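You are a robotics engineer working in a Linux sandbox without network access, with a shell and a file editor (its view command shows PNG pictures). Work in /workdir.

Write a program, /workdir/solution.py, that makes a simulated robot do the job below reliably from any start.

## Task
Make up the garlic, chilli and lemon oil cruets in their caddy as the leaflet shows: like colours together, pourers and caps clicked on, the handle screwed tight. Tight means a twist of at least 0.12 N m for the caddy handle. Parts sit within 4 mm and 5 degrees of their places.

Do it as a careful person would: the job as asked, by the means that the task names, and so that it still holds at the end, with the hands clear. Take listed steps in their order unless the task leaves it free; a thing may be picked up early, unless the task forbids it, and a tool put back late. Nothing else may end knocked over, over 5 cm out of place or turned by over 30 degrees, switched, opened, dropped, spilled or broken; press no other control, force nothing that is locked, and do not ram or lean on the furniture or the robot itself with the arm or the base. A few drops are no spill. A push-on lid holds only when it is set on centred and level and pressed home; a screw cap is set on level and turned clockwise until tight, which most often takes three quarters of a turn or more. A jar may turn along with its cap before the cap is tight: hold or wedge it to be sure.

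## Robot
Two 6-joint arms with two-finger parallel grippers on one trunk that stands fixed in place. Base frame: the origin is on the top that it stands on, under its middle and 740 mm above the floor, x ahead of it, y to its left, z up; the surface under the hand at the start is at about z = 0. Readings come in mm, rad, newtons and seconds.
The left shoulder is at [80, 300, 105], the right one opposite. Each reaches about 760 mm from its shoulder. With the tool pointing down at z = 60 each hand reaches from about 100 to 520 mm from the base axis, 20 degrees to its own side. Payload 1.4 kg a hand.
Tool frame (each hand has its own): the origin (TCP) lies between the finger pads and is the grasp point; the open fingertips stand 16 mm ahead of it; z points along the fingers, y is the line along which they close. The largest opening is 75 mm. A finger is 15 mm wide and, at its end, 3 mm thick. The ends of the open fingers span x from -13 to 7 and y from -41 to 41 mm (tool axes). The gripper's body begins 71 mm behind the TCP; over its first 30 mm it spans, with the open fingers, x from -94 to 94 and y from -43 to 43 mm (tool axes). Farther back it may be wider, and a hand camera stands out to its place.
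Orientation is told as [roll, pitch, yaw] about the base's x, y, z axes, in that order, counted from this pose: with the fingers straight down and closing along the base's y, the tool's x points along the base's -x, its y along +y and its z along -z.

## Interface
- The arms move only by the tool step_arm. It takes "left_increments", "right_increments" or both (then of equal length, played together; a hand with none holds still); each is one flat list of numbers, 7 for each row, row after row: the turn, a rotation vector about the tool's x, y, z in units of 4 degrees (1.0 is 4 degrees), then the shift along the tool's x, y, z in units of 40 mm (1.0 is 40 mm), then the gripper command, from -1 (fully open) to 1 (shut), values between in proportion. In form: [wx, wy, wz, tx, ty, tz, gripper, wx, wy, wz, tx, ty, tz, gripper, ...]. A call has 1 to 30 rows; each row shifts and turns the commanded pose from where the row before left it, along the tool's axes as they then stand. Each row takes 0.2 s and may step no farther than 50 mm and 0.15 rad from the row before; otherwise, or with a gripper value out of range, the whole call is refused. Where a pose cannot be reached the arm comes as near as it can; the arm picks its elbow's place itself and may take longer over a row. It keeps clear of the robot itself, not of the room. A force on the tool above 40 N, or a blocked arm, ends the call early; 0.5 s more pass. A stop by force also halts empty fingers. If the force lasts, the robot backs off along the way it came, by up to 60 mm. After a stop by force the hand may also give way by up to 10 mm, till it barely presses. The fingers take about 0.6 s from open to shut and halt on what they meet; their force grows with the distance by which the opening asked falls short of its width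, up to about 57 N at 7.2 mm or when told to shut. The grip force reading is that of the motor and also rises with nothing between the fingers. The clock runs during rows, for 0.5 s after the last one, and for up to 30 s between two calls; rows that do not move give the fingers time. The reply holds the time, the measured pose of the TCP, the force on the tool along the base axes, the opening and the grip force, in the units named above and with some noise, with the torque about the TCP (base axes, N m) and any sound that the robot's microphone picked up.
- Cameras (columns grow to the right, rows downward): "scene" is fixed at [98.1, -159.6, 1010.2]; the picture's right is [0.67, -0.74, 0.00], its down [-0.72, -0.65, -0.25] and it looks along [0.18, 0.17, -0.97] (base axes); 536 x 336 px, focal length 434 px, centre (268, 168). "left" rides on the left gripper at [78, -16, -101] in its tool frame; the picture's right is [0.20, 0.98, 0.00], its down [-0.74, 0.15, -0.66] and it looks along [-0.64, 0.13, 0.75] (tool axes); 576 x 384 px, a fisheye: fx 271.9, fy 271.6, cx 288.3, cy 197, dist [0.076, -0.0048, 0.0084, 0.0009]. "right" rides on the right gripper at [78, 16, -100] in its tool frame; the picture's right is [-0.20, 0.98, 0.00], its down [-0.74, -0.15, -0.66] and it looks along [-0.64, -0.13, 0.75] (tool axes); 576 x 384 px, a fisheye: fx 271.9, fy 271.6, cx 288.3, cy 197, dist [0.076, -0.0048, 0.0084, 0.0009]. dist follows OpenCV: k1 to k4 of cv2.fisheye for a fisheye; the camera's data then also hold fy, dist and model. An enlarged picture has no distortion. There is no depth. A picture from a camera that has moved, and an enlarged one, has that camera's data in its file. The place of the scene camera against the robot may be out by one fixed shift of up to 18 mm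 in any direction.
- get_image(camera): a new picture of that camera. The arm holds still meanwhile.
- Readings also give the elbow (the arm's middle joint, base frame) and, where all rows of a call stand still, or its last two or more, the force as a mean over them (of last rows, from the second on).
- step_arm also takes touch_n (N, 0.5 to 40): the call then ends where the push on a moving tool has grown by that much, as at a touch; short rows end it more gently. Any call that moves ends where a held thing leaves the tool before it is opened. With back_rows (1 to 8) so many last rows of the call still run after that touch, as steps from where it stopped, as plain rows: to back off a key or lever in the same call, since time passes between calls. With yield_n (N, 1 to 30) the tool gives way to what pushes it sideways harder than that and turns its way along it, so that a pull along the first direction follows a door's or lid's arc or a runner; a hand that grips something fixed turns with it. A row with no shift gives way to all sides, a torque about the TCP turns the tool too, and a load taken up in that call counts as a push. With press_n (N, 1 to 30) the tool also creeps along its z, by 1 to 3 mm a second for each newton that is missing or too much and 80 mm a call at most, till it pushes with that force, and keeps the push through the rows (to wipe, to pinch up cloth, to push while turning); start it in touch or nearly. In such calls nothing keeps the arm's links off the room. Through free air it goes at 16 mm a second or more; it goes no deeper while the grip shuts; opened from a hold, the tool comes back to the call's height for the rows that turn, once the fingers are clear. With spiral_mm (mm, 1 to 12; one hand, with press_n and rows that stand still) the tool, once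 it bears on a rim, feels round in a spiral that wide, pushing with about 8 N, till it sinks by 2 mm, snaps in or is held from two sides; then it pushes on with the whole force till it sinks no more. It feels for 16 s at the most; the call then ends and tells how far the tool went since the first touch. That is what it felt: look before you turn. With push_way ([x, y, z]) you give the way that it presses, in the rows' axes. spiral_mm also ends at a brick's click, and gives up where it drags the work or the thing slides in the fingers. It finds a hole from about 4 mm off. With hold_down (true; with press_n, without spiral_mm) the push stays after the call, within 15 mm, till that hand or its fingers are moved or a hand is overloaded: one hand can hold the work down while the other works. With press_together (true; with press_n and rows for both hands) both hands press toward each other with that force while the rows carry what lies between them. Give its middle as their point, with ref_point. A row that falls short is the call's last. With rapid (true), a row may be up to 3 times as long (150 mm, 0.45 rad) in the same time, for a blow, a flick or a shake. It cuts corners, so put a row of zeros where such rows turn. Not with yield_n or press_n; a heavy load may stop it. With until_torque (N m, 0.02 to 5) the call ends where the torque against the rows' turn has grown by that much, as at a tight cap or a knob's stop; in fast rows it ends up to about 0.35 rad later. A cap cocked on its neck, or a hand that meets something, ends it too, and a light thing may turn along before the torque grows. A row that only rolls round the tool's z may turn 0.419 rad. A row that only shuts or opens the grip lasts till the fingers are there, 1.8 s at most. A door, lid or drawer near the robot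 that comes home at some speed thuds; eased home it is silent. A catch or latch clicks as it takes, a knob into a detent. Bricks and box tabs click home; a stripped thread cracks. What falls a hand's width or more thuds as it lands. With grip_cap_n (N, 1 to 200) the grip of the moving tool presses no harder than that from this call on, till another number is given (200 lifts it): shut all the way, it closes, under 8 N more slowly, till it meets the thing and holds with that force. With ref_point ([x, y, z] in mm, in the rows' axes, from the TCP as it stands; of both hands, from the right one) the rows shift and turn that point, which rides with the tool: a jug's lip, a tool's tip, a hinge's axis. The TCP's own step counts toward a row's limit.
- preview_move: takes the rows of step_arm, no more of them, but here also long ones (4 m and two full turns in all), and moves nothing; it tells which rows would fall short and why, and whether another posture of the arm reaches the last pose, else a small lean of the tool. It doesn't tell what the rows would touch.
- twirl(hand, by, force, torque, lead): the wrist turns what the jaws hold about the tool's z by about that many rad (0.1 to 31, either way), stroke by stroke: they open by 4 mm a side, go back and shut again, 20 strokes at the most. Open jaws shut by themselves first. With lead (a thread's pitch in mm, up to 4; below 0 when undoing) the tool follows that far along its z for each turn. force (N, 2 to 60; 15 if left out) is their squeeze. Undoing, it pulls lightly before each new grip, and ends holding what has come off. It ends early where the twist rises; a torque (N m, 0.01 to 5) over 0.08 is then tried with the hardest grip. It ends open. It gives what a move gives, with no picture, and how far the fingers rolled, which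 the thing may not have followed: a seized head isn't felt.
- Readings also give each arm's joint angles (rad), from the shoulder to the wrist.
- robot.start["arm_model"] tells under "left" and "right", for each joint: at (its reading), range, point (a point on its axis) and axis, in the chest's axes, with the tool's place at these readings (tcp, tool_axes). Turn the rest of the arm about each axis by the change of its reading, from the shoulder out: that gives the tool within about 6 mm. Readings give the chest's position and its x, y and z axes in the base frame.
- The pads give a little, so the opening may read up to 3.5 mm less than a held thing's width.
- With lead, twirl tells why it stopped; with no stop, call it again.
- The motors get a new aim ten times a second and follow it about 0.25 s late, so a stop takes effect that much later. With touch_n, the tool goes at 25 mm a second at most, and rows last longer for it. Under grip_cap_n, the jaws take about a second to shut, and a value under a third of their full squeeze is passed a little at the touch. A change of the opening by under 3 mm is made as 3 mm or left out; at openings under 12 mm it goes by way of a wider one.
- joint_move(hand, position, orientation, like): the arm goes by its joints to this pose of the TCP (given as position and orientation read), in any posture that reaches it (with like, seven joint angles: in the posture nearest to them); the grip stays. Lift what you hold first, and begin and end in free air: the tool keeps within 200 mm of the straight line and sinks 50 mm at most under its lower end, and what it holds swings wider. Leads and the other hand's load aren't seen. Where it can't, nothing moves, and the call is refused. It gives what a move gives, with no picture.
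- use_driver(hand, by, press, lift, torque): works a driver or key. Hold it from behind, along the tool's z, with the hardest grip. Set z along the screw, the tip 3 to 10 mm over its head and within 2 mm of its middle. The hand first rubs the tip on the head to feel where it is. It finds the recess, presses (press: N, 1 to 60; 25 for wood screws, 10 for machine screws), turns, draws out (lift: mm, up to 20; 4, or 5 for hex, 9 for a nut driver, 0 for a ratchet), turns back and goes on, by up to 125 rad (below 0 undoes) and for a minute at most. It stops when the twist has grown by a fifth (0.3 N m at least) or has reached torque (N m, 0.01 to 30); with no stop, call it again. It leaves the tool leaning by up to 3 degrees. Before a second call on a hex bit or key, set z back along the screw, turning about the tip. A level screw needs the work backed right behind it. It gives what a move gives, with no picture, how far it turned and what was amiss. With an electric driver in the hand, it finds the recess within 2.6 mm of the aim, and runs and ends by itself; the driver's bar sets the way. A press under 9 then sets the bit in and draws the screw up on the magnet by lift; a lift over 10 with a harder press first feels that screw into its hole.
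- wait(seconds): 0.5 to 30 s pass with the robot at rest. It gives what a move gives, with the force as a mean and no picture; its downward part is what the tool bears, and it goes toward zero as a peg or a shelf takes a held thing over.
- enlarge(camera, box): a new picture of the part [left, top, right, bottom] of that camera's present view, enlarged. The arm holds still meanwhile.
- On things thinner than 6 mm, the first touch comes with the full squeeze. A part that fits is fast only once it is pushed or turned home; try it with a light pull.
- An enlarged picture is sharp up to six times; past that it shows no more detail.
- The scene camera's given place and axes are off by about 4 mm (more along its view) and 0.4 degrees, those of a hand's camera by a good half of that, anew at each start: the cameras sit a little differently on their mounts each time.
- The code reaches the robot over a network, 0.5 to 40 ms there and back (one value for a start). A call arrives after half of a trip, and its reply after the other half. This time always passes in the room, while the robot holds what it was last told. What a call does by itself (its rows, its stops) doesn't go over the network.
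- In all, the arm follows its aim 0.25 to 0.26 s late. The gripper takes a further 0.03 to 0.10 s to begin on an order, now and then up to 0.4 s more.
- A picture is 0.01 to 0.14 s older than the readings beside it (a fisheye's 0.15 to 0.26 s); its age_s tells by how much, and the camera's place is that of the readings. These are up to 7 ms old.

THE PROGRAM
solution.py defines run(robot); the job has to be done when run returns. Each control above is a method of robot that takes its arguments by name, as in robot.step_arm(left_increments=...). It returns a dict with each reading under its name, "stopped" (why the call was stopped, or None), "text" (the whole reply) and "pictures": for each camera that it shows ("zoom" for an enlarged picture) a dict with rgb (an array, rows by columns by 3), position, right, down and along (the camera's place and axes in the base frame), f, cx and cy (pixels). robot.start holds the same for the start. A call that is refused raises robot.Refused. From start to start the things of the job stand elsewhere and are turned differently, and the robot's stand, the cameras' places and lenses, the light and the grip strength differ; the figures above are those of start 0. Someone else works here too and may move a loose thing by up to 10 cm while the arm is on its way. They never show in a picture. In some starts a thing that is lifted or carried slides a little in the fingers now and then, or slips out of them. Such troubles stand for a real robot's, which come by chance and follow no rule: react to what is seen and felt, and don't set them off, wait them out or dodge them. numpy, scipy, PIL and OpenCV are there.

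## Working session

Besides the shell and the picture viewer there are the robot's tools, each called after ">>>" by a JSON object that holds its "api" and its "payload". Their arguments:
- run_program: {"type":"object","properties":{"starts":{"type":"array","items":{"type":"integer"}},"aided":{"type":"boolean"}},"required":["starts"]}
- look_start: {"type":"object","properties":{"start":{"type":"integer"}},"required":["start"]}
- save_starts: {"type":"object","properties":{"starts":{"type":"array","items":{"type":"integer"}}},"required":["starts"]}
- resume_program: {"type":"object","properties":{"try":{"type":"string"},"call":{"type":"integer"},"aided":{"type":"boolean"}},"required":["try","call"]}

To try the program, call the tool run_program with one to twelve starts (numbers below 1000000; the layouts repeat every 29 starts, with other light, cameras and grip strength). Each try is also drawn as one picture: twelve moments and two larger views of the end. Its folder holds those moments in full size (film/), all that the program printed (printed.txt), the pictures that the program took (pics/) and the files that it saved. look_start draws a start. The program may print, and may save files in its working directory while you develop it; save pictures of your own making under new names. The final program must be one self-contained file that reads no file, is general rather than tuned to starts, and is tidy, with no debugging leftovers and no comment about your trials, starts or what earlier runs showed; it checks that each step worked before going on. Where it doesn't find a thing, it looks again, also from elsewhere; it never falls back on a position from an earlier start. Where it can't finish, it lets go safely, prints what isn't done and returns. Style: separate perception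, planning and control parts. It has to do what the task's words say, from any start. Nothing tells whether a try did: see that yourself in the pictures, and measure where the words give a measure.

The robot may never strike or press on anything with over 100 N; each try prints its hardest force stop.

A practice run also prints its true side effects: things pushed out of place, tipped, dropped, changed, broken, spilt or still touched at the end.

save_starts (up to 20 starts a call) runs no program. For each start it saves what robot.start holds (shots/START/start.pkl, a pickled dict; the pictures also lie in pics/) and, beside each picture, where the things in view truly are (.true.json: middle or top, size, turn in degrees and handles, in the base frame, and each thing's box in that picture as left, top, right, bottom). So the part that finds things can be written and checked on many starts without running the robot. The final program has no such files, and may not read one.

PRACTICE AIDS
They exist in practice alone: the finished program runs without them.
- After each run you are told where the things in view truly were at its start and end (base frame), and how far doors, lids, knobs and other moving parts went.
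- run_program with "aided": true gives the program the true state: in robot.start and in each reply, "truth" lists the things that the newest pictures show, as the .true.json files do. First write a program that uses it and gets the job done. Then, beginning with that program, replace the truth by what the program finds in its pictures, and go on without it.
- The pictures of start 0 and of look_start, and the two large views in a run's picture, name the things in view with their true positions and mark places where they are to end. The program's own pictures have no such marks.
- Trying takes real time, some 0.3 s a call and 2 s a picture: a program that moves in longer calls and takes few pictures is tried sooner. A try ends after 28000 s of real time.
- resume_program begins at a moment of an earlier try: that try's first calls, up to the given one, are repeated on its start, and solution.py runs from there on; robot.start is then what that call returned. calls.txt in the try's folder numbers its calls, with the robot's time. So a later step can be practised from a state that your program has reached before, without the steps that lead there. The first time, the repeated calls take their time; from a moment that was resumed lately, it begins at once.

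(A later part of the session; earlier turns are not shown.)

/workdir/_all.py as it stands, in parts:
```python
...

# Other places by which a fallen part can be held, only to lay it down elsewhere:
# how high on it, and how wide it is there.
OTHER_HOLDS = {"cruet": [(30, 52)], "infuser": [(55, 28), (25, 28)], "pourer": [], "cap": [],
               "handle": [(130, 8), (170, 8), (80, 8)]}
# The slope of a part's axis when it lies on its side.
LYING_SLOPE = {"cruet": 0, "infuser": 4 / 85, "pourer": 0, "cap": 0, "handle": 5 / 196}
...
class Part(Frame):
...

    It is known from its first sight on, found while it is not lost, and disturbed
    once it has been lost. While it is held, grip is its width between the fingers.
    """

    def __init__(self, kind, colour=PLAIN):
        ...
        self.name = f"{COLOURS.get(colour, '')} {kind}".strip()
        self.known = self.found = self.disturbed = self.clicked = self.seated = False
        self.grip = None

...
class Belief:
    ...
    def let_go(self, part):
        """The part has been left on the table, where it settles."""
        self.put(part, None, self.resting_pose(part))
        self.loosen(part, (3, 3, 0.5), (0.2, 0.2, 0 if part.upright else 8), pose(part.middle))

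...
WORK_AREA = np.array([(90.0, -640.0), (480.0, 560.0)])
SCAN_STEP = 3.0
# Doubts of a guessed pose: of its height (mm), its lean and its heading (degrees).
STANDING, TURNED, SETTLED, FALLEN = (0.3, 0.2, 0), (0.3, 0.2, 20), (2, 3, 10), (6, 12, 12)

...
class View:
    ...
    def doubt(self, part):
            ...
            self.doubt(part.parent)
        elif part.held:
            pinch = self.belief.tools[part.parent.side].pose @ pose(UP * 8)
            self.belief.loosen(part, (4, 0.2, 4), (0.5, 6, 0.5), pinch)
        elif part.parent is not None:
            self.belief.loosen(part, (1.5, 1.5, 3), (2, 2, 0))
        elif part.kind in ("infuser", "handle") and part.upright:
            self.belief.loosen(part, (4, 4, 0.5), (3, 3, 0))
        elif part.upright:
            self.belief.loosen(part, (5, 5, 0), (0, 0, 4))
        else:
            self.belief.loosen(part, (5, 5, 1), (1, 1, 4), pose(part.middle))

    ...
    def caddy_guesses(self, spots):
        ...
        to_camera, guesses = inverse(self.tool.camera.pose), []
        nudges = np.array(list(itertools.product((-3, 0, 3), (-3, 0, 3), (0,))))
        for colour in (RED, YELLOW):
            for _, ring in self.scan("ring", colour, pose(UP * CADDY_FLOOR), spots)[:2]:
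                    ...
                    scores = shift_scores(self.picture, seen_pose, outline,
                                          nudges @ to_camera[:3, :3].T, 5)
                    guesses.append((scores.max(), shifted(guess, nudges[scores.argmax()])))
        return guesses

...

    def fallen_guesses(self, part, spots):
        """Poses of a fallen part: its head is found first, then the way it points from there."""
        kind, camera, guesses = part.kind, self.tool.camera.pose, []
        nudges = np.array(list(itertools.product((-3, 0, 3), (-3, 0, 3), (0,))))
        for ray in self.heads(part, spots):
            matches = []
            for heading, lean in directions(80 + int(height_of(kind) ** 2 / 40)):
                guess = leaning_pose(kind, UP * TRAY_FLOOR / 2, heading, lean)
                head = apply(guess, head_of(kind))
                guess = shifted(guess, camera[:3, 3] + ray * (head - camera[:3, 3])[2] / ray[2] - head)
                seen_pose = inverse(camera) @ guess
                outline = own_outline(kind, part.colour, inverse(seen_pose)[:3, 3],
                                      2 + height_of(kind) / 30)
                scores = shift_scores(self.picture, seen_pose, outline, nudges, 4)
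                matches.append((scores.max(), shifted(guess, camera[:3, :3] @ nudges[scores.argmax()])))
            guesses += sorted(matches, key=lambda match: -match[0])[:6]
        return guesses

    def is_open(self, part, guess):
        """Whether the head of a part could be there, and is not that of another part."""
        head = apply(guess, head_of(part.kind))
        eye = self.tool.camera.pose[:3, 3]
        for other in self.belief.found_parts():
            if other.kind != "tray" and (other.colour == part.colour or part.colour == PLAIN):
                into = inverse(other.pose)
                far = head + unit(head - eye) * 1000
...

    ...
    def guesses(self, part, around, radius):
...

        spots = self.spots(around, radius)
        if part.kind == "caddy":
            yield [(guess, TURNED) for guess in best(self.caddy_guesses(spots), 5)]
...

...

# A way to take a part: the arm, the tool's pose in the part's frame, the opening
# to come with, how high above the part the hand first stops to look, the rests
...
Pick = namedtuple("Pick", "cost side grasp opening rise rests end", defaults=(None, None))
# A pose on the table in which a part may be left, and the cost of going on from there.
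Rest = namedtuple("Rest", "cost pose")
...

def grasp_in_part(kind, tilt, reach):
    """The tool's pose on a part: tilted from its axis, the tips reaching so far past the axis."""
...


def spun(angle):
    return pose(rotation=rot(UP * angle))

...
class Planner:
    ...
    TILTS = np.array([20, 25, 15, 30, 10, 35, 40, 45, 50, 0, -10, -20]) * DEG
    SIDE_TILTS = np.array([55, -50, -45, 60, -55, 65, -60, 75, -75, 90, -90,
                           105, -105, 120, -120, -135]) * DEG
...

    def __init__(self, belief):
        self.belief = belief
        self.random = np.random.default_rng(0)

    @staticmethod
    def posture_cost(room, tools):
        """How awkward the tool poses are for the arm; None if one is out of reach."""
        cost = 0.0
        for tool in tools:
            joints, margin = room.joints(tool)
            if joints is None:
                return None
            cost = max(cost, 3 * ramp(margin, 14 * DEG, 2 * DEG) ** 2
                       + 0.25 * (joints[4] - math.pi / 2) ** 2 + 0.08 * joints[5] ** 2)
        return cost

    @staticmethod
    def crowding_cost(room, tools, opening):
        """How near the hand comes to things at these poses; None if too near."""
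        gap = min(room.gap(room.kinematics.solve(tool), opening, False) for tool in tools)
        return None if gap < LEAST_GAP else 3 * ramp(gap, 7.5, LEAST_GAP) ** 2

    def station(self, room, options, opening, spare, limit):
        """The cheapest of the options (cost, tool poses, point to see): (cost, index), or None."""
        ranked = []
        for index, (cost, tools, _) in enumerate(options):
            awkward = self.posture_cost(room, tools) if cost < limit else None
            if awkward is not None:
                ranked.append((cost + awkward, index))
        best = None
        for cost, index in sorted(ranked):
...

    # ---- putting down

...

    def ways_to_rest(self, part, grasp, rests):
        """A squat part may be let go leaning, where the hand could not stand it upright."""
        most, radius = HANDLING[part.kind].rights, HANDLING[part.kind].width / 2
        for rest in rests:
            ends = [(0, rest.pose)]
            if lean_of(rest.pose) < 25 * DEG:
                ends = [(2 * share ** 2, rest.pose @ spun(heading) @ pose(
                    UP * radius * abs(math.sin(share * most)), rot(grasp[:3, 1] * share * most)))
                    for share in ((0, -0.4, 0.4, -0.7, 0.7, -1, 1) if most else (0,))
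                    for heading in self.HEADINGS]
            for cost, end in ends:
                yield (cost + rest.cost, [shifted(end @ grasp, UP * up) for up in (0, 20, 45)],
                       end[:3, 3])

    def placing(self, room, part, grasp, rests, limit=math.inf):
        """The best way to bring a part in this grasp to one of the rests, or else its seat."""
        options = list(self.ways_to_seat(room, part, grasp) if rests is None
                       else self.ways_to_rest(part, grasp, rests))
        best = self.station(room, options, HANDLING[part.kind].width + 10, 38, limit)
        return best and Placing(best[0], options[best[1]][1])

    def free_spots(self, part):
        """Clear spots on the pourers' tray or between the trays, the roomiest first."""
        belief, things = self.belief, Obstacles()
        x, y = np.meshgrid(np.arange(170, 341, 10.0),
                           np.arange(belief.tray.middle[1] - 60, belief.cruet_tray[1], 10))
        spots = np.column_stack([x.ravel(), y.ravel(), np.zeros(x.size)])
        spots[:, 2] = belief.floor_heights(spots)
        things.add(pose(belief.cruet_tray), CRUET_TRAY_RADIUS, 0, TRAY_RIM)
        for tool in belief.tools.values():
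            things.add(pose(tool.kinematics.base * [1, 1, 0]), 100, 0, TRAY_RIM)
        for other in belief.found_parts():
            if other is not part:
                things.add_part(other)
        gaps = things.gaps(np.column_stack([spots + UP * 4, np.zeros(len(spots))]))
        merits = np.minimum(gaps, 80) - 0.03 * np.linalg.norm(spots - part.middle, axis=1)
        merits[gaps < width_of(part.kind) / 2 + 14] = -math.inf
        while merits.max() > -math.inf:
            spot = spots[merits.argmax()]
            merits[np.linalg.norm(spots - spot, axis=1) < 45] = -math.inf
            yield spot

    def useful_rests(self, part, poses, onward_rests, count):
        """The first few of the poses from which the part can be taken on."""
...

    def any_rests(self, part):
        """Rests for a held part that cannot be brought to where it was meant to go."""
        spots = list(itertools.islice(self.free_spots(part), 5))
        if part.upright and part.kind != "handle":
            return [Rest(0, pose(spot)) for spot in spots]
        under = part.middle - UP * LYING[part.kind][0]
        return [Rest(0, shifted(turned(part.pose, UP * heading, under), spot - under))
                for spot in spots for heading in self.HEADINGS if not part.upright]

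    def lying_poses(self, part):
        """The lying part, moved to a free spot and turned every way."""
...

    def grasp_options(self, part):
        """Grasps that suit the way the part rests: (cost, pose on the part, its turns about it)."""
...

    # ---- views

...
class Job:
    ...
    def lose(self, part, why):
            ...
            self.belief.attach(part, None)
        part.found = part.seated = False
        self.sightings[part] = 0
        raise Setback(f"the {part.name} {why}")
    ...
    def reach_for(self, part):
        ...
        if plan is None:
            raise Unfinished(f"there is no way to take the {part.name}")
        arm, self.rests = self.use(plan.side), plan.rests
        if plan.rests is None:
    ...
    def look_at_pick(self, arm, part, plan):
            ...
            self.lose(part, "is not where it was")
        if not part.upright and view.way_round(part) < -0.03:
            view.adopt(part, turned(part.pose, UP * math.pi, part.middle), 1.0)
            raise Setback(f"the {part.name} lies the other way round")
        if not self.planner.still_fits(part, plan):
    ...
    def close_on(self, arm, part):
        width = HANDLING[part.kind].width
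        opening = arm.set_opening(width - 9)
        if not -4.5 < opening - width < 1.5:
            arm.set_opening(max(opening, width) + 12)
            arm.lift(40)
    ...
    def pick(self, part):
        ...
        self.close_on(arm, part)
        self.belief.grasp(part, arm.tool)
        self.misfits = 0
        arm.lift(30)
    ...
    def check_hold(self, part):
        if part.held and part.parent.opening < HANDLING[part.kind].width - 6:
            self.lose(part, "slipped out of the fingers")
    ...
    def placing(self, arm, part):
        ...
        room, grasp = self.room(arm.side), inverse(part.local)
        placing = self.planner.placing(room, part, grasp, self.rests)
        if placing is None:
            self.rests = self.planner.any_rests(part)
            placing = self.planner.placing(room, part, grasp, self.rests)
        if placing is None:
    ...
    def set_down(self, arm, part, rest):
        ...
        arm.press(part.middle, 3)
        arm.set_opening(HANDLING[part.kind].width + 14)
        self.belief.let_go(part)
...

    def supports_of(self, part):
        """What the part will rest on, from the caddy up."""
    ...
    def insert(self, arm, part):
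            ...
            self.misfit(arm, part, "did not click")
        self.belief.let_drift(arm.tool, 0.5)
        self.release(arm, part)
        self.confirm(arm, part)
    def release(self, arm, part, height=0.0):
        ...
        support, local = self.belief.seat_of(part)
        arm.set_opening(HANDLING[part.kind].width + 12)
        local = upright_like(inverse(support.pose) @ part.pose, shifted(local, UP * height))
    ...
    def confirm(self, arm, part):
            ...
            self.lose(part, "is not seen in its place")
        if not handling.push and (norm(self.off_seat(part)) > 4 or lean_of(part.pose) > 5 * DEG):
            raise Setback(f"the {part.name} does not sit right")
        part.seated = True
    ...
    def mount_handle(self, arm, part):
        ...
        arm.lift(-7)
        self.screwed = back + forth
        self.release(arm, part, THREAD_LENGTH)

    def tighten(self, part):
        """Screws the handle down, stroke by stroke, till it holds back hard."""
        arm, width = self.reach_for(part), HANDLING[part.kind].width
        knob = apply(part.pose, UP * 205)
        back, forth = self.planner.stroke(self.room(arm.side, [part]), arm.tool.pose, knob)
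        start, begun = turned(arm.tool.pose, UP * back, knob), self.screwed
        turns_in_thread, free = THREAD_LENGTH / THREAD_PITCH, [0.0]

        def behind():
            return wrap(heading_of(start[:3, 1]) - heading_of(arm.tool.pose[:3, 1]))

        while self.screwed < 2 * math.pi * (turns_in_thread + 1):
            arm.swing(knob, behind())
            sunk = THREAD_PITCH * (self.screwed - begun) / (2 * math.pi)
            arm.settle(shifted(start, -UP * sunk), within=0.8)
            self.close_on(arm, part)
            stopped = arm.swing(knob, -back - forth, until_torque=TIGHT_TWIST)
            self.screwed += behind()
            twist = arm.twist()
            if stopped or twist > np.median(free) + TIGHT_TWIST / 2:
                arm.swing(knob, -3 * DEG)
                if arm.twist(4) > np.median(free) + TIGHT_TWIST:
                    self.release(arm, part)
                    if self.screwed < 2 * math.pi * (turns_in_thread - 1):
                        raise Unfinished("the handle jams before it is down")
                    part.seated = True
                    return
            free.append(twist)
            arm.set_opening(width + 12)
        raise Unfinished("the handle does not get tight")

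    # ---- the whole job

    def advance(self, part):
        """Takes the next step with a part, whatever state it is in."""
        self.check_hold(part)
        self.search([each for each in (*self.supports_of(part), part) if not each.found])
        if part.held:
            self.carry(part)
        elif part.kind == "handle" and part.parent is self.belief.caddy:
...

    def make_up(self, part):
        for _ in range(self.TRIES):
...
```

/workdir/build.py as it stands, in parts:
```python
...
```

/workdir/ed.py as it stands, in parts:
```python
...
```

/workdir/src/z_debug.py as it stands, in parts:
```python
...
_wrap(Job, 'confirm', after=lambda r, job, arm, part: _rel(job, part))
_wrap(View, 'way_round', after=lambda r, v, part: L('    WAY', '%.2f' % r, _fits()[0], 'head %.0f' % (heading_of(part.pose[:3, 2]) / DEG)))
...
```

```bash
cd /workdir && cat > e4.py <<'EOF'
from ed import *
cut('d','    def fallen_guesses','    def is_open','''    def fallen_guesses(self, part, spots):
        """Poses of a fallen part: its head is found first, then the way it points from there."""
        guesses = []
        for ray in self.heads(part, spots):
            matches = [self.pointing(part, ray, heading, lean)
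                       for heading, lean in directions(80 + int(height_of(part.kind) ** 2 / 40))]
            kept = []
            for score, guess in sorted(matches, key=lambda match: -match[0]):
                if len(kept) < 6 and all(guess[:3, 2] @ other[:3, 2] < 0.96 for _, other in kept):
                    kept.append((score, guess))
            guesses += kept
        return guesses

    def pointing(self, part, ray, heading, lean):
        """How well a part matches that points this way, with its head on a ray: (score, pose)."""
        camera, kind = self.tool.camera.pose, part.kind
        guess = leaning_pose(kind, UP * TRAY_FLOOR / 2, heading, lean)
        to_head = apply(guess, head_of(kind)) - camera[:3, 3]
        seen_pose = inverse(camera) @ shifted(guess, ray * to_head[2] / ray[2] - to_head)
        outline = own_outline(kind, part.colour, inverse(seen_pose)[:3, 3], 2 + height_of(kind) / 30)
        outline = subset(outline._replace(trust=0 * outline.trust + 1), outline.outward.any(axis=1))
        scores = shift_scores(self.picture, seen_pose, outline, NUDGES, 2.5)
        return scores.max(), camera @ shifted(seen_pose, NUDGES[scores.argmax()])

''')
sub('d','''        nudges = np.array(list(itertools.product((-3, 0, 3), (-3, 0, 3), (0,))))
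''','')
sub('d','''nudges @ to_camera''','''NUDGES @ to_camera''')
sub('d','''shifted(guess, nudges[scores''','''shifted(guess, NUDGES[scores''')
sub('d','''SCAN_STEP = 3.0
''','''SCAN_STEP = 3.0
NUDGES = np.array(list(itertools.product((-3, 0, 3), (-3, 0, 3), (0,))))
''')
EOF
python3 e4.py && python3 t10.py 024_start22 "yellow infuser" 61 72 "[342,-402,0]"
```

```text
61 False 4s
62 True 9s [ 327.4 -371.3   32.8] lean 109 head -157 m0.69 t0.84 v0.94
63 False 9s
64 True 7s [ 326.  -367.7   32.9] lean 107 head -151 m0.62 t0.79 v0.92
65 True 6s [ 326.7 -370.2   32.5] lean 105 head -156 m0.75 t0.98 v0.71
66 False 6s
67 True 5s [ 327.5 -370.3   21.3] lean 97 head -158 m0.64 t0.80 v0.98
68 False 1s
69 False 6s
70 False 1s
71 False 5s
72 False 5s
```

```bash
cd /workdir && grep -h "WAY" runs/024_start*/log.txt | cut -c1-150 | head -40; cat t2.py
```

```text
    WAY 0.18 m0.94 t1.0 s0 v1.00 b0.0; m0.76 t0.9 s0 v1.00 b0.0; head 118
    WAY 0.19 m0.93 t1.0 s0 v1.00 b0.0; m0.74 t0.9 s0 v1.00 b0.0; head 118
    WAY 0.19 m0.94 t1.0 s0 v1.00 b0.0; m0.74 t0.9 s0 v1.00 b0.0; head 118
    WAY 0.26 m0.96 t1.0 s0 v1.00 b0.0; m0.70 t0.9 s1 v1.00 b0.0; head 40
    WAY 0.24 m0.95 t1.0 s0 v1.00 b0.0; m0.71 t0.9 s1 v1.00 b0.0; head 40
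    WAY 0.27 m0.94 t1.0 s0 v1.00 b0.0; m0.67 t0.8 s0 v1.00 b0.0; head 40
    WAY 0.06 m0.92 t0.9 s0 v1.00 b0.0; m0.87 t0.9 s0 v1.00 b0.0; head -113
    WAY 0.13 m0.89 t0.8 s0 v1.00 b0.0; m0.76 t1.0 s0 v1.00 b0.0; head -113
    WAY 0.07 m0.70 t0.9 s0 v1.00 b0.0; m0.64 t0.9 s0 v1.00 b0.0; head -113
    WAY -0.21 m0.76 t0.9 s0 v1.00 b0.0; m0.97 t1.0 s0 v1.00 b0.0; head 15
    WAY 0.16 m0.84 t0.9 s0 v1.00 b0.0; m0.68 t0.9 s0 v1.00 b0.0; head -166
    WAY 0.17 m0.86 t0.8 s0 v1.00 b0.0; m0.70 t1.0 s0 v1.00 b0.0; head -166
    WAY 0.18 m0.88 t0.8 s0 v1.00 b0.0; m0.70 t1.0 s0 v1.00 b0.0; head -166
    WAY 0.17 m0.95 t1.0 s1 v1.00 b0.0; m0.77 t0.9 s0 v1.00 b0.0; head -76
    WAY 0.17 m0.95 t1.0 s1 v1.00 b0.0; m0.78 t0.9 s0 v1.00 b0.0; head -76
    WAY 0.18 m0.95 t1.0 s1 v1.00 b0.0; m0.77 t0.8 s0 v1.00 b0.0; head -76
from dev import *
def fake(st,flip=0):
    S=pickle.load(open(f'shots/{st}/start.pkl','rb'));B=Belief(S);T=truth(st)
    for p in B.parts.values():
        n=TN.get(p.name)
        if n not in T or p.kind=='tray': continue
        t=T[n];c=np.array(t['centre'])
        if p.kind=='caddy':W=pose(c*[1,1,0],rot(UP*(t['yaw']+90)*DEG))
        elif t['tilt']>45:W=lying_pose('cap',c*[1,1,0]+UP*(4 if c[2]>10 else 0),(t['yaw']+flip)*DEG)
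        else:W=pose([*c[:2],4])
        B.put(p,None,W);p.known=p.found=True
    B.place_trays()
    return B
def park(B,side):
    t=B.tools[side];t.set_reading(t.kinematics.chain(parking_joints(t.kinematics))[0])
def tilt(g): return np.degrees(np.arctan2(g[2,0]*-1,-g[2,2]))
if __name__=='__main__':
  for st in eval(sys.argv[1]):
    B=fake(st,float(sys.argv[2]) if len(sys.argv)>2 else 0);PL=Planner(B);out=[];t0=time.time()
    for s in SIDES:park(B,s)
    for k in('cruet','infuser','pourer','cap','handle'):
        for c in (COLOURS if k!='handle' else [PLAIN]):
          p=B.part(k,c);sup,loc=B.seat_of(p)
          if len(sys.argv)>3 and p.upright: B.put(p,sup,loc);continue
          for n in range(4):
            pk=PL.next_pick(p)
            if pk is None: out.append(p.name+' NONE');break
            t=B.tools[pk.side];room=Room(B,pk.side);q=room.joints(shifted(p.pose@pk.grasp,UP*pk.rise))[0];pa=room.path(q,pk.opening)
            t.set_reading(shifted(p.pose@pk.grasp,UP*30));B.put(p,t,inverse(pk.grasp));room=Room(B,pk.side)
            pl=PL.placing(room,p,pk.grasp,pk.rests);q=room.joints(pl.way[-1])[0];pb=room.path(q,HANDLING[k].width)
            s='%s%s:%s%.0f/%.0f%s%s'%(p.name[0],k[:2],pk.side[0],tilt(pk.grasp),pk.cost,'X' if pa is None else '','Y' if pb is None else '')
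            if k=='handle': s+=' str%s'%np.degrees(PL.stroke(Room(B,pk.side,[p]),pl.way[0],B.caddy.middle)).round()
            park(B,pk.side)
            if pk.rests is None: out.append(s);break
            e=pl.way[0]@inverse(pk.grasp);out.append(s+'>%s l%.0f'%(e[:2,3].round(),np.degrees(lean_of(e))))
            B.put(p,None,pose([*e[:2,3],B.floor_heights(e[None,:3,3])[0]]) if lean_of(e)<.5 else e)
          B.put(p,sup,loc)
    print(st,'%.0fs'%(time.time()-t0),' '.join(out),flush=True)
```

```bash
cd /workdir && cat > e5.py <<'EOF'
from ed import *
cut('a','# Other places by which','# The slope of','''# Other places by which a fallen part can be held, only to lay it down elsewhere:
# how high on it, and how wide it is there.
OTHER_HOLDS = {"cruet": [(55, 52), (25, 52)], "infuser": [(55, 28), (30, 28)],
               "pourer": [(15, 47)], "cap": [(10, 16)], "handle": [(140, 8), (170, 8), (90, 8)]}
''')
cut('e','# A way to take a part','# A pose on the table','''# A way to hold a part: the tool's pose in the part's frame, the part's width there,
# and the turns of that pose about the part's axis that are worth a try.
Hold = namedtuple("Hold", "cost grasp width turns")
# A way to take a part: the arm, the hold's pose and width, the opening to come with,
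# the least gap allowed on the way, how high above the part the hand first stops to
# look, the rests on the table that the part may be brought to (None if it goes to
# its seat), and the tool's pose over that place.
Pick = namedtuple("Pick", "cost side grasp width opening gap rise rests end",
                  defaults=(None, None))
''')
cut('e','def grasp_in_part','def spun','''def grasp_at(height, tilt, reach):
    """The tool's pose on a part: tilted from its axis, the tips reaching so far past the axis."""
    rotation = tool_rotation(0, tilt)
    return pose(UP * height - rotation @ [-1, 0, FINGERTIP - reach], rotation)


def usual_grasp(kind, tilt, reach):
    """The grasp that is as low on a part as it may be when the part is put in its place."""
    grasp = grasp_at(0, tilt, reach)
    tips = apply(grasp, [(-5.6, 0, FINGERTIP), (5.6, 0, FINGERTIP)])
    return shifted(grasp, UP * (HANDLING[kind].lowest - tips[:, 2].min()))


def reach_for_depth(tilt, depth):
    """The reach with which a fingertip's leading corner lies so deep beyond a part's axis."""
    return (depth - 5.6 * abs(math.cos(tilt))) / max(abs(math.sin(tilt)), 0.4)


def downward_in(where):
    """The heading, in a part's own frame, of the side that faces down."""
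    return heading_of(-where[2, :3])


''')
cut('e','    SIDE_TILTS =','    def __init__(self, belief):\n        self.belief = belief\n        self.random','''    STEEP_TILTS = np.array([55, 50, 45, 60, 65, 40, 30, 20, 10]) * DEG
    PITCHES = np.array([0, 15, -15, 30, -30, 45, -45]) * DEG
    DEPTHS = [(0, 8), (0.2, 6), (1.4, 3.5), (4, 2)]
    ROLLS = np.array([0, 20, -20, 40, -40]) * DEG
    AWKWARD = 9.0

''')
cut('e','    @staticmethod\n    def crowding_cost','    # ---- putting down','''    @staticmethod
    def crowding_cost(room, tools, opening, least):
        """How near the hand comes to things at these poses; None if nearer than least."""
        gap = min(room.gap(room.kinematics.solve(tool), opening, False) for tool in tools)
        return None if gap < least else 0.15 * max(0, 7.5 - gap) ** 2

    def station(self, room, options, opening, least, limit):
        """The cheapest of the options (cost, tool poses, point to see): (cost, index), or None."""
        ranked = []
        for index, (cost, tools, _) in enumerate(options):
            awkward = self.posture_cost(room, tools) if cost < limit else None
            if awkward is not None:
                ranked.append((cost + awkward, index))
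        best = None
        for cost, index in sorted(ranked):
            if cost >= limit:
                break
            _, tools, target = options[index]
            cost += 1.5 * ramp(room.sight_gap(tools[0], target, 38), 10, -10)
            crowding = self.crowding_cost(room, tools, opening, least) if cost < limit else None
            if crowding is not None and cost + crowding < limit:
                limit = cost + crowding
                best = limit, index
        return best

''')
cut('e','    def ways_to_rest','    def useful_rests','''    def ways_to_rest(self, part, grasp, rests):
        """A squat part may be let go leaning, where the hand could not stand it upright."""
        most = HANDLING[part.kind].rights
        for rest in rests:
            lying, floor = lean_of(rest.pose) > 25 * DEG, lowest_of(part.kind, rest.pose)
            fingers_down = downward_in(rest.pose) - heading_of(grasp[:3, 2]) if lying else 0
            for share in (0,) if lying or not most else (0, -0.4, 0.4, -0.7, 0.7, -1, 1):
                lean = pose(rotation=rot(grasp[:3, 1] * share * most))
                for turn in self.HEADINGS + fingers_down:
                    end = set_on(part.kind, rest.pose @ spun(turn) @ lean, floor)
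                    if (end @ grasp)[2, 2] < -0.3:
                        yield (rest.cost + 2 * share ** 2,
                               [shifted(end @ grasp, UP * up) for up in (0, 20, 45)], end[:3, 3])

    def placing(self, room, part, grasp, width, rests, limit=math.inf):
        """The best way to bring a part in this grasp to one of the rests, or else its seat."""
        options = list(self.ways_to_seat(room, part, grasp) if rests is None
                       else self.ways_to_rest(part, grasp, rests))
        best = self.station(room, options, width + 10, LEAST_GAP, limit)
        return best and Placing(best[0], options[best[1]][1])

    def clutter(self, part):
        """What a part that is left on the table has to stay clear of."""
        things = Obstacles()
        things.add(pose(self.belief.cruet_tray), CRUET_TRAY_RADIUS, 0, TRAY_RIM)
        for tool in self.belief.tools.values():
            things.add(pose(tool.kinematics.base * [1, 1, 0]), 100, 0, TRAY_RIM)
        for other in self.belief.found_parts():
            if other is not part:
                things.add_part(other)
        return things

    def free_spots(self, part, count):
        """Some clear spots on the pourers' tray or between the trays, the roomiest first."""
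        belief, chosen = self.belief, []
        x, y = np.meshgrid(np.arange(170, 341, 10.0),
                           np.arange(belief.tray.middle[1] - 60, belief.cruet_tray[1], 10))
        spots = np.column_stack([x.ravel(), y.ravel(), np.zeros(x.size)])
        spots[:, 2] = belief.floor_heights(spots)
        gaps = self.clutter(part).gaps(np.column_stack([spots + UP * 4, np.zeros(len(spots))]))
        merits = np.minimum(gaps, 80) - 0.03 * np.linalg.norm(spots - part.middle, axis=1)
        merits[gaps < width_of(part.kind) / 2 + 14] = -math.inf
        while len(chosen) < count and merits.max() > -math.inf:
            chosen.append(spots[merits.argmax()])
            merits[np.linalg.norm(spots - chosen[-1], axis=1) < 45] = -math.inf
        return chosen

    def lying_poses(self, part):
        """Poses of the part on its side, at free spots and turned every way."""
        things = self.clutter(part)
        poses = (lying_pose(part.kind, spot, heading)
                 for spot in self.free_spots(part, 4) for heading in self.HEADINGS[::2])
        return [where for where in poses if things.gaps(part_balls(part.kind, where)).min() > 7]

''')
cut('e','    def any_rests','    @staticmethod\n    def stroke','''    def any_rests(self, part):
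        """Rests for a held part that cannot be brought to where it was meant to go."""
        rests = []
        if part.kind != "handle":
            rests += [Rest(0, pose(spot)) for spot in self.free_spots(part, 5)]
        if part.kind != "cruet" or not part.upright:
            rests += [Rest(6, where) for where in self.lying_poses(part)]
        return rests

''')
cut('e','    def grasp_options','    # ---- views','''    def holds(self, part, to_lay):
        """Holds that suit the way the part rests; there are more if it is only to be laid down."""
        kind, width, lean = part.kind, HANDLING[part.kind].width, lean_of(part.pose)
        if part.upright:
            best_tilt = (10 if HANDLING[kind].push else 20) * DEG
            for tilt in self.TILTS:
                yield Hold(4 * (tilt - best_tilt) ** 2, usual_grasp(kind, tilt, 7), width,
                           self.HEADINGS)
            return
        for (cost, depth), way in itertools.product(self.DEPTHS, (1, -1)):
            turns = downward_in(part.pose) + (way < 0) * math.pi + self.ROLLS
            if lean > 160 * DEG:
                turns = self.HEADINGS
            for tilt in way * self.STEEP_TILTS[np.abs(self.STEEP_TILTS - lean) < 55 * DEG]:
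                grasp = usual_grasp(kind, tilt, reach_for_depth(tilt, depth))
                yield Hold(cost, grasp, width, turns)
                if kind == "cap":
                    yield Hold(cost + 1.5, shifted(grasp, UP * 4), width, turns)
            for (height, across), pitch in itertools.product(OTHER_HOLDS[kind] * to_lay, self.PITCHES):
                tilt = way * min(lean + pitch, 150 * DEG)
                yield Hold(cost, grasp_at(height, tilt, reach_for_depth(tilt, depth)), across, turns)
            if to_lay and kind == "cap":
                by_ends = grasp_at(0, math.pi / 2, depth)
                by_ends = pose(head_of(kind), rot([way * math.pi / 2, 0, 0])) @ by_ends
                yield Hold(cost + 1, by_ends, height_of(kind), downward_in(part.pose) + self.PITCHES)

    def picking(self, room, part, hold, gap, limit):
        """The best way for one arm to come at a part for this hold, or None."""
        height = hold.grasp[2, 3]
        rise = max(45.0, height_of(part.kind) - height + 30) if part.upright else 45.0
        grasps = [spun(turn) @ hold.grasp for turn in hold.turns]
        options = [(0 if part.upright else 4 * (part.pose @ grasp)[2, 1] ** 2,
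                    [shifted(part.pose @ grasp, UP * up) for up in (0, 10, 25, rise)],
                    apply(part.pose, UP * height)) for grasp in grasps]
        best = None
        for spare, extra in ((16, 0), (11, 0.5), (7, 1.5)):
            opening = hold.width + spare + 5 * (part.kind == "infuser")
            found = self.station(room, options, opening, gap, limit - extra)
            if found:
                limit = found[0] + extra
                best = Pick(limit, room.tool.side, grasps[found[1]], hold.width, opening, gap, rise)
        return best

    def pick(self, part, rests, gap=LEAST_GAP):
        """The best pick after which the same hand can bring the part to a rest or its seat."""
        best, to_lay = None, bool(rests) and lean_of(rests[0].pose) > 25 * DEG
        for side in SIDES:
            room, room_after = (Room(self.belief, side, gone, alone=True) for gone in ([], [part]))
            for hold in self.holds(part, to_lay):
                limit = (best.cost if best else math.inf) - hold.cost
                pick = limit > 0 and self.picking(room, part, hold, gap, limit)
                placing = pick and self.placing(room_after, part, pick.grasp, hold.width, rests,
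                                                limit - pick.cost)
                if placing:
                    best = pick._replace(cost=hold.cost + pick.cost + placing.cost, rests=rests,
                                         end=placing.way[-1])
        return best

    def still_fits(self, part, plan):
        """Whether a pick can be made, now that more is known of where things are."""
        room = Room(self.belief, plan.side)
        joints, _ = room.joints(part.pose @ plan.grasp)
        return joints is not None and room.gap(joints, plan.opening) > plan.gap - 1.5

    def next_pick(self, part):
        """The pick that gets a part on: to its seat if it can, else to a better rest.

        A fallen part that has to be pressed home is stood up first. One that lies
        awkwardly is first laid down elsewhere. Tight gaps are the last resort.
        """
        must_stand = not part.upright and HANDLING[part.kind].push > 0
        onward, pick = None, None if must_stand else self.pick(part, None)
        if must_stand or part.upright and pick is None and part.kind != "handle":
            onward = self.useful_rests(part, map(pose, self.free_spots(part, 12)), None, 4)
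            pick = self.pick(part, onward)
        if pick and (part.upright or pick.cost < self.AWKWARD * (1 + part.rested)):
            return pick
        laid = [] if part.upright else self.useful_rests(part, self.lying_poses(part), onward, 8)
        return (self.pick(part, laid) or pick or self.pick(part, onward, 0)
                or self.pick(part, laid, 0))

''')
sub('c','''self.known = self.found = self.disturbed = self.clicked = self.seated = False
        self.grip = None''','''self.known = self.found = self.disturbed = self.fast = self.seated = False
        self.grip, self.rested = None, 0''')
sub('c','''    once it has been lost. While it is held, grip is its width between the fingers.
''','''    once it has been lost. It is fast once it has clicked or caught its thread. While
    it is held, grip is its width between the fingers; rested counts how often it has
    been put down on the table.
''')
sub('c','''        self.put(part, None, self.resting_pose(part))
''','''        part.rested += 1
        self.put(part, None, self.resting_pose(part))
''')
# ---- job
sub('g','''        part.found = part.seated = False
        self.sightings''','''        part.found, part.seated, part.disturbed = False, False, True
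        self.sightings''')
sub('g','''            raise Unfinished(f"there is no way to take the {part.name}")
        arm, self.rests = self.use(plan.side), plan.rests''','''            self.lose(part, "cannot be taken where it seems to be")
        arm, self.rests, part.grip = self.use(plan.side), plan.rests, plan.width''')
sub('g','''        if not part.upright and view.way_round(part) < -0.03:
            view.adopt(part, turned(part.pose, UP * math.pi, part.middle), 1.0)
''','''        if part.parent is None and (part.disturbed or not part.upright) and view.turn_over(part):
''')
sub('g','''        width = HANDLING[part.kind].width
        opening = arm.set_opening(width - 9)
        if not -4.5 < opening - width < 1.5:
            arm.set_opening(max(opening, width) + 12)''','''        opening = arm.set_opening(part.grip - 9)
        if not -4.5 < opening - part.grip < 1.5:
            arm.set_opening(max(opening, part.grip) + 12)''')
sub('g','part.parent.opening < HANDLING[part.kind].width - 6','part.parent.opening < part.grip - 6')
sub('g','''        self.belief.grasp(part, arm.tool)
        self.misfits = 0''','''        self.belief.grasp(part, arm.tool)
        self.misfits, part.fast = 0, False''')
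sub('g','''        placing = self.planner.placing(room, part, grasp, self.rests)
        if placing is None:
            self.rests = self.planner.any_rests(part)
            placing = self.planner.placing(room, part, grasp, self.rests)''','''        placing = self.planner.placing(room, part, grasp, part.grip, self.rests)
        if placing is None:
            self.rests = self.planner.any_rests(part)
            placing = self.planner.placing(room, part, grasp, part.grip, self.rests)''')
sub('g','arm.set_opening(HANDLING[part.kind].width + 14)','arm.set_opening(part.grip + 14)')
sub('g','''        self.belief.let_drift(arm.tool, 0.5)
        self.release(arm, part)''','''        part.fast = push > 0
        self.belief.let_drift(arm.tool, 0.5)
        self.belief.loosen(self.belief.caddy, (0.3, 0.3, 0), (0, 0, 0.3))
        self.release(arm, part)''')
sub('g','arm.set_opening(HANDLING[part.kind].width + 12)','arm.set_opening(part.grip + 12)')
sub('g','''        if not handling.push and (norm(self.off_seat(part)) > 4 or lean_of(part.pose) > 5 * DEG):
            raise Setback''','''        if not self.sits_right(part):
            raise Setback''')
sub('g','''    def supports_of(self, part):''','''    def sits_right(self, part):
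        """Whether a part is in its place; one that has to be made fast must be that."""
        off, lean = norm(self.off_seat(part)), lean_of(part.pose)
        if part.kind in ("cruet", "infuser"):
            return off < 4 and lean < 5 * DEG
        return part.fast and off < 12 and part.upright

    def supports_of(self, part):''')
sub('g','''        self.screwed = back + forth
''','''        self.screwed, part.fast = back + forth, True
''')
cut('g','    def tighten','    # ---- the whole job','''    def tighten(self, part):
        """Screws the handle down, stroke by stroke, till it holds back hard."""
        arm, knob = self.reach_for(part), apply(part.pose, head_of(part.kind))
        back, forth = self.planner.stroke(self.room(arm.side, [part]), arm.tool.pose, knob)
        start, begun = turned(arm.tool.pose, UP * back, knob), self.screwed
        turns_in_thread, free = THREAD_LENGTH / THREAD_PITCH, [0.0]

        def behind():
            return wrap(heading_of(start[:3, 1]) - heading_of(arm.tool.pose[:3, 1]))

        while self.screwed < 2 * math.pi * (turns_in_thread + 1):
            arm.swing(knob, behind())
            sunk = THREAD_PITCH * (self.screwed - begun) / (2 * math.pi)
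            arm.settle(shifted(start, -UP * sunk), within=0.8)
            self.close_on(arm, part)
            stopped = arm.swing(knob, -back - forth, until_torque=TIGHT_TWIST)
            self.screwed += behind()
            twist, tight = arm.twist(), np.median(free) + TIGHT_TWIST
            if (stopped or twist > tight - TIGHT_TWIST / 2) and self.nip_up(arm, knob, tight):
                self.belief.loosen(self.belief.caddy, (2, 2, 0), (0, 0, 3))
                self.release(arm, part)
                if self.screwed < 2 * math.pi * (turns_in_thread - 1):
                    raise Unfinished("the handle jams before it is down")
                part.seated = True
                return
            free.append(twist)
            arm.set_opening(part.grip + 12)
        raise Unfinished("the handle does not get tight")

    @staticmethod
    def nip_up(arm, knob, tight):
        """Turns on by a few degrees; tells whether the twist has risen beyond tight."""
        for _ in range(4):
            arm.swing(knob, -2 * DEG)
            if arm.twist(4) > tight:
                return True
        return False

''')
cut('g','        if part.held:\n            self.carry','    def make_up','''        if part.held:
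            self.carry(part)
        elif not self.sits_right(part):
            self.pick(part)
        else:
            self.belief.attach(part, self.belief.seat_of(part)[0])
            if part.kind == "handle":
                self.tighten(part)
            part.seated = True

''')
sub('g','''                    raise Unfinished("the handle jams before it is down")
                part.seated = True
''','''                    raise Unfinished("the handle jams before it is down")
''')
sub('d','''        spots = self.spots(around, radius)
        if part.kind == "caddy":''','''        spots, last = self.spots(around, radius), part.pose
        if part.known:
            yield [(last, TURNED if part.kind == "caddy" else SETTLED)]
        if part.kind == "caddy":''')
sub('z',"""_wrap(View, 'way_round', after=lambda r, v, part: L('    WAY', '%.2f' % r, _fits()[0],""","""_wrap(View, 'turn_over', after=lambda r, v, part: L('    WAY', r, _fits()[0],""")
sub('z',"r.opening), r.rests and len(r.rests))))","r.opening), 'gap', r.gap, 'w', r.width, r.rests and (len(r.rests), 'lean %.0f' % (lean_of(r.rests[0].pose) / DEG)))))")
EOF
python3 e5.py && python3 build.py && cat > t14.py <<'EOF'
# offline: plan the recovery of a fallen part.  t14.py layouts kind lean(s) [n random places]
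exec(open('t2.py').read().split("if __name__")[0])
def chain_of(B,PL,p):
    out=[];k=p.kind
    for n in range(5):
        t0=time.time();pk=PL.next_pick(p)
        if pk is None: out.append('NONE');break
        t=B.tools[pk.side];room=Room(B,pk.side);q=room.joints(shifted(p.pose@pk.grasp,UP*pk.rise))[0];pa=room.path(q,pk.opening)
        t.set_reading(shifted(p.pose@pk.grasp,UP*30));B.put(p,t,inverse(pk.grasp));room=Room(B,pk.side)
        pl=PL.placing(room,p,pk.grasp,pk.width,pk.rests);q=room.joints(pl.way[-1])[0];pb=room.path(q,pk.width)
        s='%s%.0f/w%.0f/c%.0f%s%s%s(%.0fs)'%(pk.side[0],tilt(pk.grasp),pk.width,pk.cost,'' if pk.gap else 'T','X' if pa is None else '','Y' if pb is None else '',time.time()-t0)
        park(B,pk.side)
        if pk.rests is None: out.append(s);break
        e=pl.way[0]@inverse(pk.grasp);out.append(s+'>l%.0f'%(np.degrees(lean_of(e))))
        B.put(p,None,e);B.let_go(p)
    return ' '.join(out)
if __name__=='__main__':
  kind=sys.argv[2];rng=np.random.default_rng(int(sys.argv[5]) if len(sys.argv)>5 else 0)
  for st in eval(sys.argv[1]):
   for rep in range(int(sys.argv[4])):
    B=fake(st);PL=Planner(B)
    for s in SIDES:park(B,s)
    c=YELLOW if kind=='cap' else PLAIN if kind=='handle' else int(rng.integers(1,4));p=B.part(kind,c)
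    for q in Job.parts_of(type('J',(),{'belief':B}),*Job.ORDER):
        if q is p: break
        B.put(q,*B.seat_of(q))
    home=p.middle*[1,1,0];lean=float(sys.argv[3]);stay=kind=='cap' and not p.upright and lean==90
    p.found=False;things=Obstacles();[things.add_part(o) for o in B.found_parts()];p.found=True
    for _ in range(500):
        u=home+(0 if stay else 1)*np.r_[rng.normal(0,45,2),0];u[2]=B.floor_heights(u[None])[0];h=rng.uniform(0,6.28)
        W=lying_pose(kind,u,h) if lean==90 else leaning_pose(kind,u,h,lean*DEG)
        bl=part_balls(kind,W)
        if things.gaps(bl).min()>0.5: break
    B.put(p,None,W)
    print(st,p.name,u.round(),'h%.0f'%(h/DEG),'gap %.0f:'%things.gaps(bl).min(),chain_of(B,PL,p),flush=True)
EOF
(timeout 550 python3 t14.py "range(0,29)" cap 90 1 > /tmp/o1.txt 2>&1 &) ; timeout 550 python3 t14.py "range(0,29,2)" infuser 90 1 > /tmp/o2.txt 2>&1; cat /tmp/o1.txt /tmp/o2.txt | cut -c1-170
```

```text
0 yellow cap [ 279. -241.    0.] h15 gap 7: r90/w22/c4(56s)>l90 r50/w16/c2(9s)>l0 l20/w16/c0(1s)
1 yellow cap [ 248. -149.    4.] h328 gap 27: r60/w16/c3(5s)>l11 l20/w16/c0(1s)
2 yellow cap [ 173. -227.    4.] h196 gap 3: r-105/w16/c2(57s)>l90 r50/w16/c2(8s)>l0 l20/w16/c0(1s)
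3 yellow cap [ 223. -180.    4.] h1 gap 4: r60/w16/c4(7s)>l11 l20/w16/c0(1s)
4 yellow cap [ 235. -206.    4.] h263 gap 5: r50/w16/c2(8s)>l0 l20/w16/c0(1s)
5 yellow cap [ 222. -247.    4.] h195 gap 2: r-105/w16/c2(74s)>l90 r50/w16/c2(9s)>l0 l25/w16/c0(1s)
6 yellow cap [ 270. -263.    0.] h10 gap 29: r65/w16/c5(6s)>l16 l25/w16/c0(1s)
7 yellow cap [ 222. -279.    4.] h233 gap 3: r-45/w16/c6(14s)>l0 r25/w16/c0(1s)
8 yellow cap [ 220. -312.    0.] h359 gap 30: r60/w16/c4(4s)>l11 l20/w16/c0(1s)
9 yellow cap [ 193. -184.    0.] h234 gap 2: r90/w22/c7(76s)>l90 r50/w16/c2(9s)>l0 l20/w16/c0(1s)
10 yellow cap [ 246. -255.    4.] h49 gap 5: l50/w16/c4(8s)>l0 l20/w16/c0(1s)
11 yellow cap [ 237. -144.    4.] h112 gap 19: l-40/w16/c2(10s)>l0 l20/w16/c0(1s)
12 yellow cap [ 265. -137.    4.] h336 gap 46: r60/w16/c3(7s)>l11 l25/w16/c0(1s)
13 yellow cap [ 253. -194.    4.] h116 gap 16: r50/w16/c2(11s)>l0 l20/w16/c0(1s)
14 yellow cap [ 179. -194.    4.] h141 gap 9: r55/w16/c2(13s)>l6 l20/w16/c0(1s)
15 yellow cap [ 254. -161.    4.] h224 gap 39: r-45/w16/c2(6s)>l0 l20/w16/c0(1s)
16 yellow cap [ 198. -241.    0.] h283 gap 5: r50/w16/c2(4s)>l0 l25/w16/c0(1s)
17 yellow cap [ 258. -215.    4.] h21 gap 3: r65/w16/c7(7s)>l16 l20/w16/c0(1s)
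0 yellow infuser [449. -89.   0.] h86 gap 2: r65/w25/c11T(29s)
2 red infuser [287.  -2.   0.] h209 gap 4: l65/w25/c3(4s)
4 yellow infuser [ 419. -204.    4.] h226 gap 2: r-65/w25/c1(45s)>l87 r65/w25/c2(2s)
6 white infuser [ 429. -238.    0.] h15 gap 3: r117/w28/c1(26s)>l87 l55/w25/c1(4s)
8 yellow infuser [ 414. -114.    0.] h66 gap 1: r117/w28/c10T(52s)>l87 l50/w25/c2(2s)
10 yellow infuser [ 464. -213.    0.] h115 gap 2: l-40/w25/c6(5s)
12 yellow infuser [ 491. -136.    0.] h328 gap 13: r132/w28/c10T(49s)>l87 l65/w25/c1(1s)
14 white infuser [ 337. -321.    0.] h59 gap 4: r87/w28/c2(17s)>l87 l-40/w25/c4(5s)
16 white infuser [ 412. -237.    0.] h66 gap 20: r102/w28/c13T(33s)>l87 l60/w25/c3(2s)
18 yellow infuser [ 415. -375.    0.] h141 gap 13: r-40/w25/c5(2s)
20 yellow infuser [346. -49.   4.] h92 gap 3: l-55/w25/c1(39s)>l87 r55/w25/c2(4s)
22 yellow infuser [ 430. -436.    4.] h84 gap 1: r-50/w25/c5(3s)
24 red infuser [423.  32.   0.] h340 gap 4: r117/w28/c5(28s)>l87 l55/w25/c1(1s)
26 yellow infuser [ 412. -254.    0.] h95 gap 12: l-45/w25/c11T(35s)
28 red infuser [ 435. -240.    0.] h207 gap 6: l-57/w28/c14T(38s)>l87 l65/w25/c1(2s)
```

```bash
cd /workdir && pkill -f t14.py; cat > e6.py <<'EOF'
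from ed import *
cut('e','    def station','    # ---- putting down','''    def station(self, room, options, openings, least, limit):
        """The cheapest of the options (cost, tool poses, point to see) with one of the openings.

        Each opening comes with its cost. Gives (cost, index, opening), or None if
        none costs less than limit.
        """
        ranked = []
        for index, (cost, tools, _) in enumerate(options):
            awkward = self.posture_cost(room, tools) if cost < limit else None
            if awkward is not None:
                ranked.append((cost + awkward, index))
        best = None
        for cost, index in sorted(ranked):
            if cost >= limit:
                break
            _, tools, target = options[index]
            cost += 1.5 * ramp(room.sight_gap(tools[0], target, 38), 10, -10)
            for extra, opening in openings:
                crowding = self.crowding_cost(room, tools, opening, least, limit - cost - extra)
                if crowding is not None:
                    limit = cost + extra + crowding
                    best = limit, index, opening
        return best

''')
cut('e','    @staticmethod\n    def crowding_cost','    def station','''    @staticmethod
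    def crowding_cost(room, tools, opening, least, limit):
        """The cost of coming near things at these poses; None if too near or beyond limit."""
        cost = 0.0
        for tool in tools:
            gap = room.gap(room.kinematics.solve(tool), opening, False) if limit > 0 else -math.inf
            cost = max(cost, 0.15 * max(0, 7.5 - gap) ** 2)
            if gap < least or cost >= limit:
                return None
        return cost

''')
sub('e','self.station(room, options, width + 10, LEAST_GAP, limit)','self.station(room, options, [(0, width + 10)], LEAST_GAP, limit)')
cut('e','        best = None\n        for spare, extra in','    def pick(','''        snug = hold.width + 5 * (part.kind == "infuser")
        best = self.station(room, options, [(0, snug + 16), (0.5, snug + 11), (1.5, snug + 7)],
                            gap, limit)
        return best and Pick(best[0], room.tool.side, grasps[best[1]], hold.width, best[2], gap, rise)

''')
EOF
python3 e6.py && python3 build.py && cat > /tmp/p.py <<'EOF'
import cProfile,pstats,sys
sys.argv=['t14.py','[5]','cap','90','1','3']
cProfile.run(open('t14.py').read(),'/tmp/prof')
pstats.Stats('/tmp/prof').sort_stats('cumtime').print_stats(22)
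EOF
(timeout 250 python3 t14.py "range(0,29,4)" handle 90 1 > /tmp/o1.txt 2>&1 &) ; PYTHONPATH=. python3 /tmp/p.py | cut -c1-150 | tail -32; timeout 200 python3 t14.py "range(1,29,4)" pourer 90 1;  cat /tmp/o1.txt
```

```text
1 yellow pourer [306.   2.   4.] h6 gap 6: l60/w47/c4(4s)>l10 l15/w47/c0(1s)
5 red pourer [ 288. -217.    4.] h218 gap 33: r-40/w47/c1(6s)>l0 l15/w47/c0(1s)
9 yellow pourer [280. -84.   4.] h294 gap 9: r-50/w47/c2(9s)>l6 l20/w47/c0(1s)
13 yellow pourer [ 314. -132.    4.] h12 gap 28: l65/w47/c5(4s)>l14 l15/w47/c0(1s)
17 yellow pourer [277. -56.   4.] h195 gap 13: r-40/w47/c1(7s)>l0 l15/w47/c0(1s)
21 yellow pourer [331.  20.   0.] h10 gap 1: l65/w47/c4(3s)>l14 l15/w47/c0(1s)
25 white pourer [ 232. -139.    4.] h221 gap 4: r-40/w47/c2(6s)>l6 l25/w47/c1(1s)
0 handle [407. 413.   4.] h328 gap 2: l119/w8/c0(4s)>l89 r65/w28/c0(1s)
4 handle [444. 478.   0.] h196 gap 3: l-45/w28/c5(1s)
8 handle [274. 370.   4.] h1 gap 10: NONE
12 handle [296. 403.   4.] h263 gap 63: NONE
16 handle [360. 470.   0.] h10 gap 26: l119/w8/c0(4s)>l89 r55/w28/c0(1s)
20 handle [450. 407.   0.] h233 gap 50: l60/w28/c6(3s)
24 handle [344. 414.   4.] h234 gap 5: l45/w28/c1(2s)
28 handle [290. 277.   4.] h49 gap 11: l65/w28/c2(1s)Traceback (most recent call last):
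  File "/tmp/p.py", line 3, in <module>
    cProfile.run(open('t14.py').read(),'/tmp/prof')
    ~~~~~~~~~~~~^^^^^^^^^^^^^^^^^^^^^^^^^^^^^^^^^^^
    return _pyprofile._Utils(Profile).run(statement, filename, sort)
           ~~~~~~~~~~~~~~~~~~~~~~~~~~~~~~^^^^^^^^^^^^^^^^^^^^^^^^^^^
    prof.run(statement)
    ~~~~~~~~^^^^^^^^^^^
    return self.runctx(cmd, dict, dict)
           ~~~~~~~~~~~^^^^^^^^^^^^^^^^^
    exec(cmd, globals, locals)
    ~~~~^^^^^^^^^^^^^^^^^^^^^^
  File "<string>", line 2, in <module>
  File "<string>", line 1, in <module>
  File "/workdir/dev.py", line 2, in <module>
    exec(compile(''.join(open(f).read() for f in sorted(glob.glob('/workdir/src/[a-y]_*.py'))),'/workdir/_all.py','exec'))
    ~~~~^^^^^^^^^^^^^^^^^^^^^^^^^^^^^^^^^^^^^^^^^^^^^^^^^^^^^^^^^^^^^^^^^^^^^^^^^^^^^^^^^^^^^^^^^^^^^^^^^^^^^^^^^^^^^^^^^^
  File "/workdir/_all.py", line 12, in <module>
    import cv2
ModuleNotFoundError: No module named 'cv2'
```

```bash
cd /workdir && cat > t15.py <<'EOF'
exec(open('t14.py').read().split("if __name__")[0])
for st,u,h in((8,[274,370,4.],1),(12,[296,403,4.],263)):
    B=fake(st);PL=Planner(B)
    for s in SIDES:park(B,s)
    p=B.part('handle')
    for q in Job.parts_of(type('J',(),{'belief':B}),*Job.ORDER):
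        if q is p: break
        B.put(q,*B.seat_of(q))
    B.put(p,None,lying_pose('handle',np.array(u),h*DEG))
    print('caddy',B.caddy.middle,'ctray',B.cruet_tray,'tray',B.tray.middle,'spots',np.array(PL.free_spots(p,8))[:,:2].tolist())
    ps=PL.lying_poses(p);print(len(ps))
    laid=PL.useful_rests(p,ps,None,8);print([(r.cost,apply(r.pose,UP*110).round(),round(heading_of(r.pose[:3,2])/DEG)) for r in laid])
    print(PL.pick(p,[Rest(0,w) for w in ps]))
EOF
python3 t15.py | cut -c1-400; cat > /tmp/p.py <<'EOF'
import cProfile,pstats,sys,os
sys.path.insert(0,'/workdir')
sys.argv=['t14.py','[5]','cap','90','1','3']
cProfile.run(open('t14.py').read(),'/tmp/prof')
pstats.Stats('/tmp/prof').sort_stats('cumtime').print_stats(22)
EOF
python3 /tmp/p.py | cut -c1-150 | tail -32
```

```text
Sun Dec 27 15:10:57 2026    /tmp/prof

         2407733 function calls (2389385 primitive calls) in 8.056 seconds

   Ordered by: cumulative time
   List reduced from 2345 to 22 due to restriction <22>

   ncalls  tottime  percall  cumtime  percall filename:lineno(function)
    387/1    0.009    0.000    8.059    8.059 {built-in method builtins.exec}
        1    0.001    0.001    7.147    7.147 <string>:3(chain_of)
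        2    0.000    0.000    5.833    2.917 /workdir/_all.py:1945(next_pick)
        6    0.015    0.003    5.825    0.971 /workdir/_all.py:1924(pick)
      265    0.026    0.000    5.488    0.021 /workdir/_all.py:1754(station)
     5666    0.047    0.000    3.654    0.001 /workdir/_all.py:1731(posture_cost)
    10956    0.027    0.000    3.567    0.000 /workdir/_all.py:1555(joints)
      218    0.057    0.000    3.190    0.015 /workdir/_all.py:1911(picking)
       47    0.003    0.000    3.017    0.064 /workdir/_all.py:1808(placing)
     9095    0.075    0.000    2.558    0.000 /workdir/_all.py:1563(margin)
     9095    0.075    0.000    2.387    0.000 /workdir/_all.py:818(joints_to_read)
     9103    0.099    0.000    2.315    0.000 /workdir/_all.py:801(error_terms)
        1    0.000    0.000    2.106    2.106 /workdir/_all.py:1848(useful_rests)
     1324    0.022    0.000    2.045    0.002 /workdir/_all.py:1569(gap)
     9103    0.408    0.000    1.858    0.000 /workdir/_all.py:213(weight_torques)
    10849    0.641    0.000    1.675    0.000 /workdir/_all.py:164(chain)
     1276    0.011    0.000    1.642    0.001 /workdir/_all.py:1743(crowding_cost)
     3255    1.539    0.000    1.583    0.000 /workdir/_all.py:1489(gaps)
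    88159    0.140    0.000    1.218    0.000 /workdir/_all.py:50(rot)
    11938    0.370    0.000    1.122    0.000 /workdir/_all.py:182(solve)
    88161    0.978    0.000    0.978    0.000 {Rodrigues}
        1    0.000    0.000    0.877    0.877 <string>:1(<module>)

Traceback (most recent call last):
  File "/workdir/t15.py", line 1, in <module>
    exec(open('t14.py').read().split("if __name__")[0])
    ~~~~^^^^^^^^^^^^^^^^^^^^^^^^^^^^^^^^^^^^^^^^^^^^^^^
  File "<string>", line 2
    exec(open('t2.py').read().split("
                                    ^
SyntaxError: unterminated string literal (detected at line 2)
```

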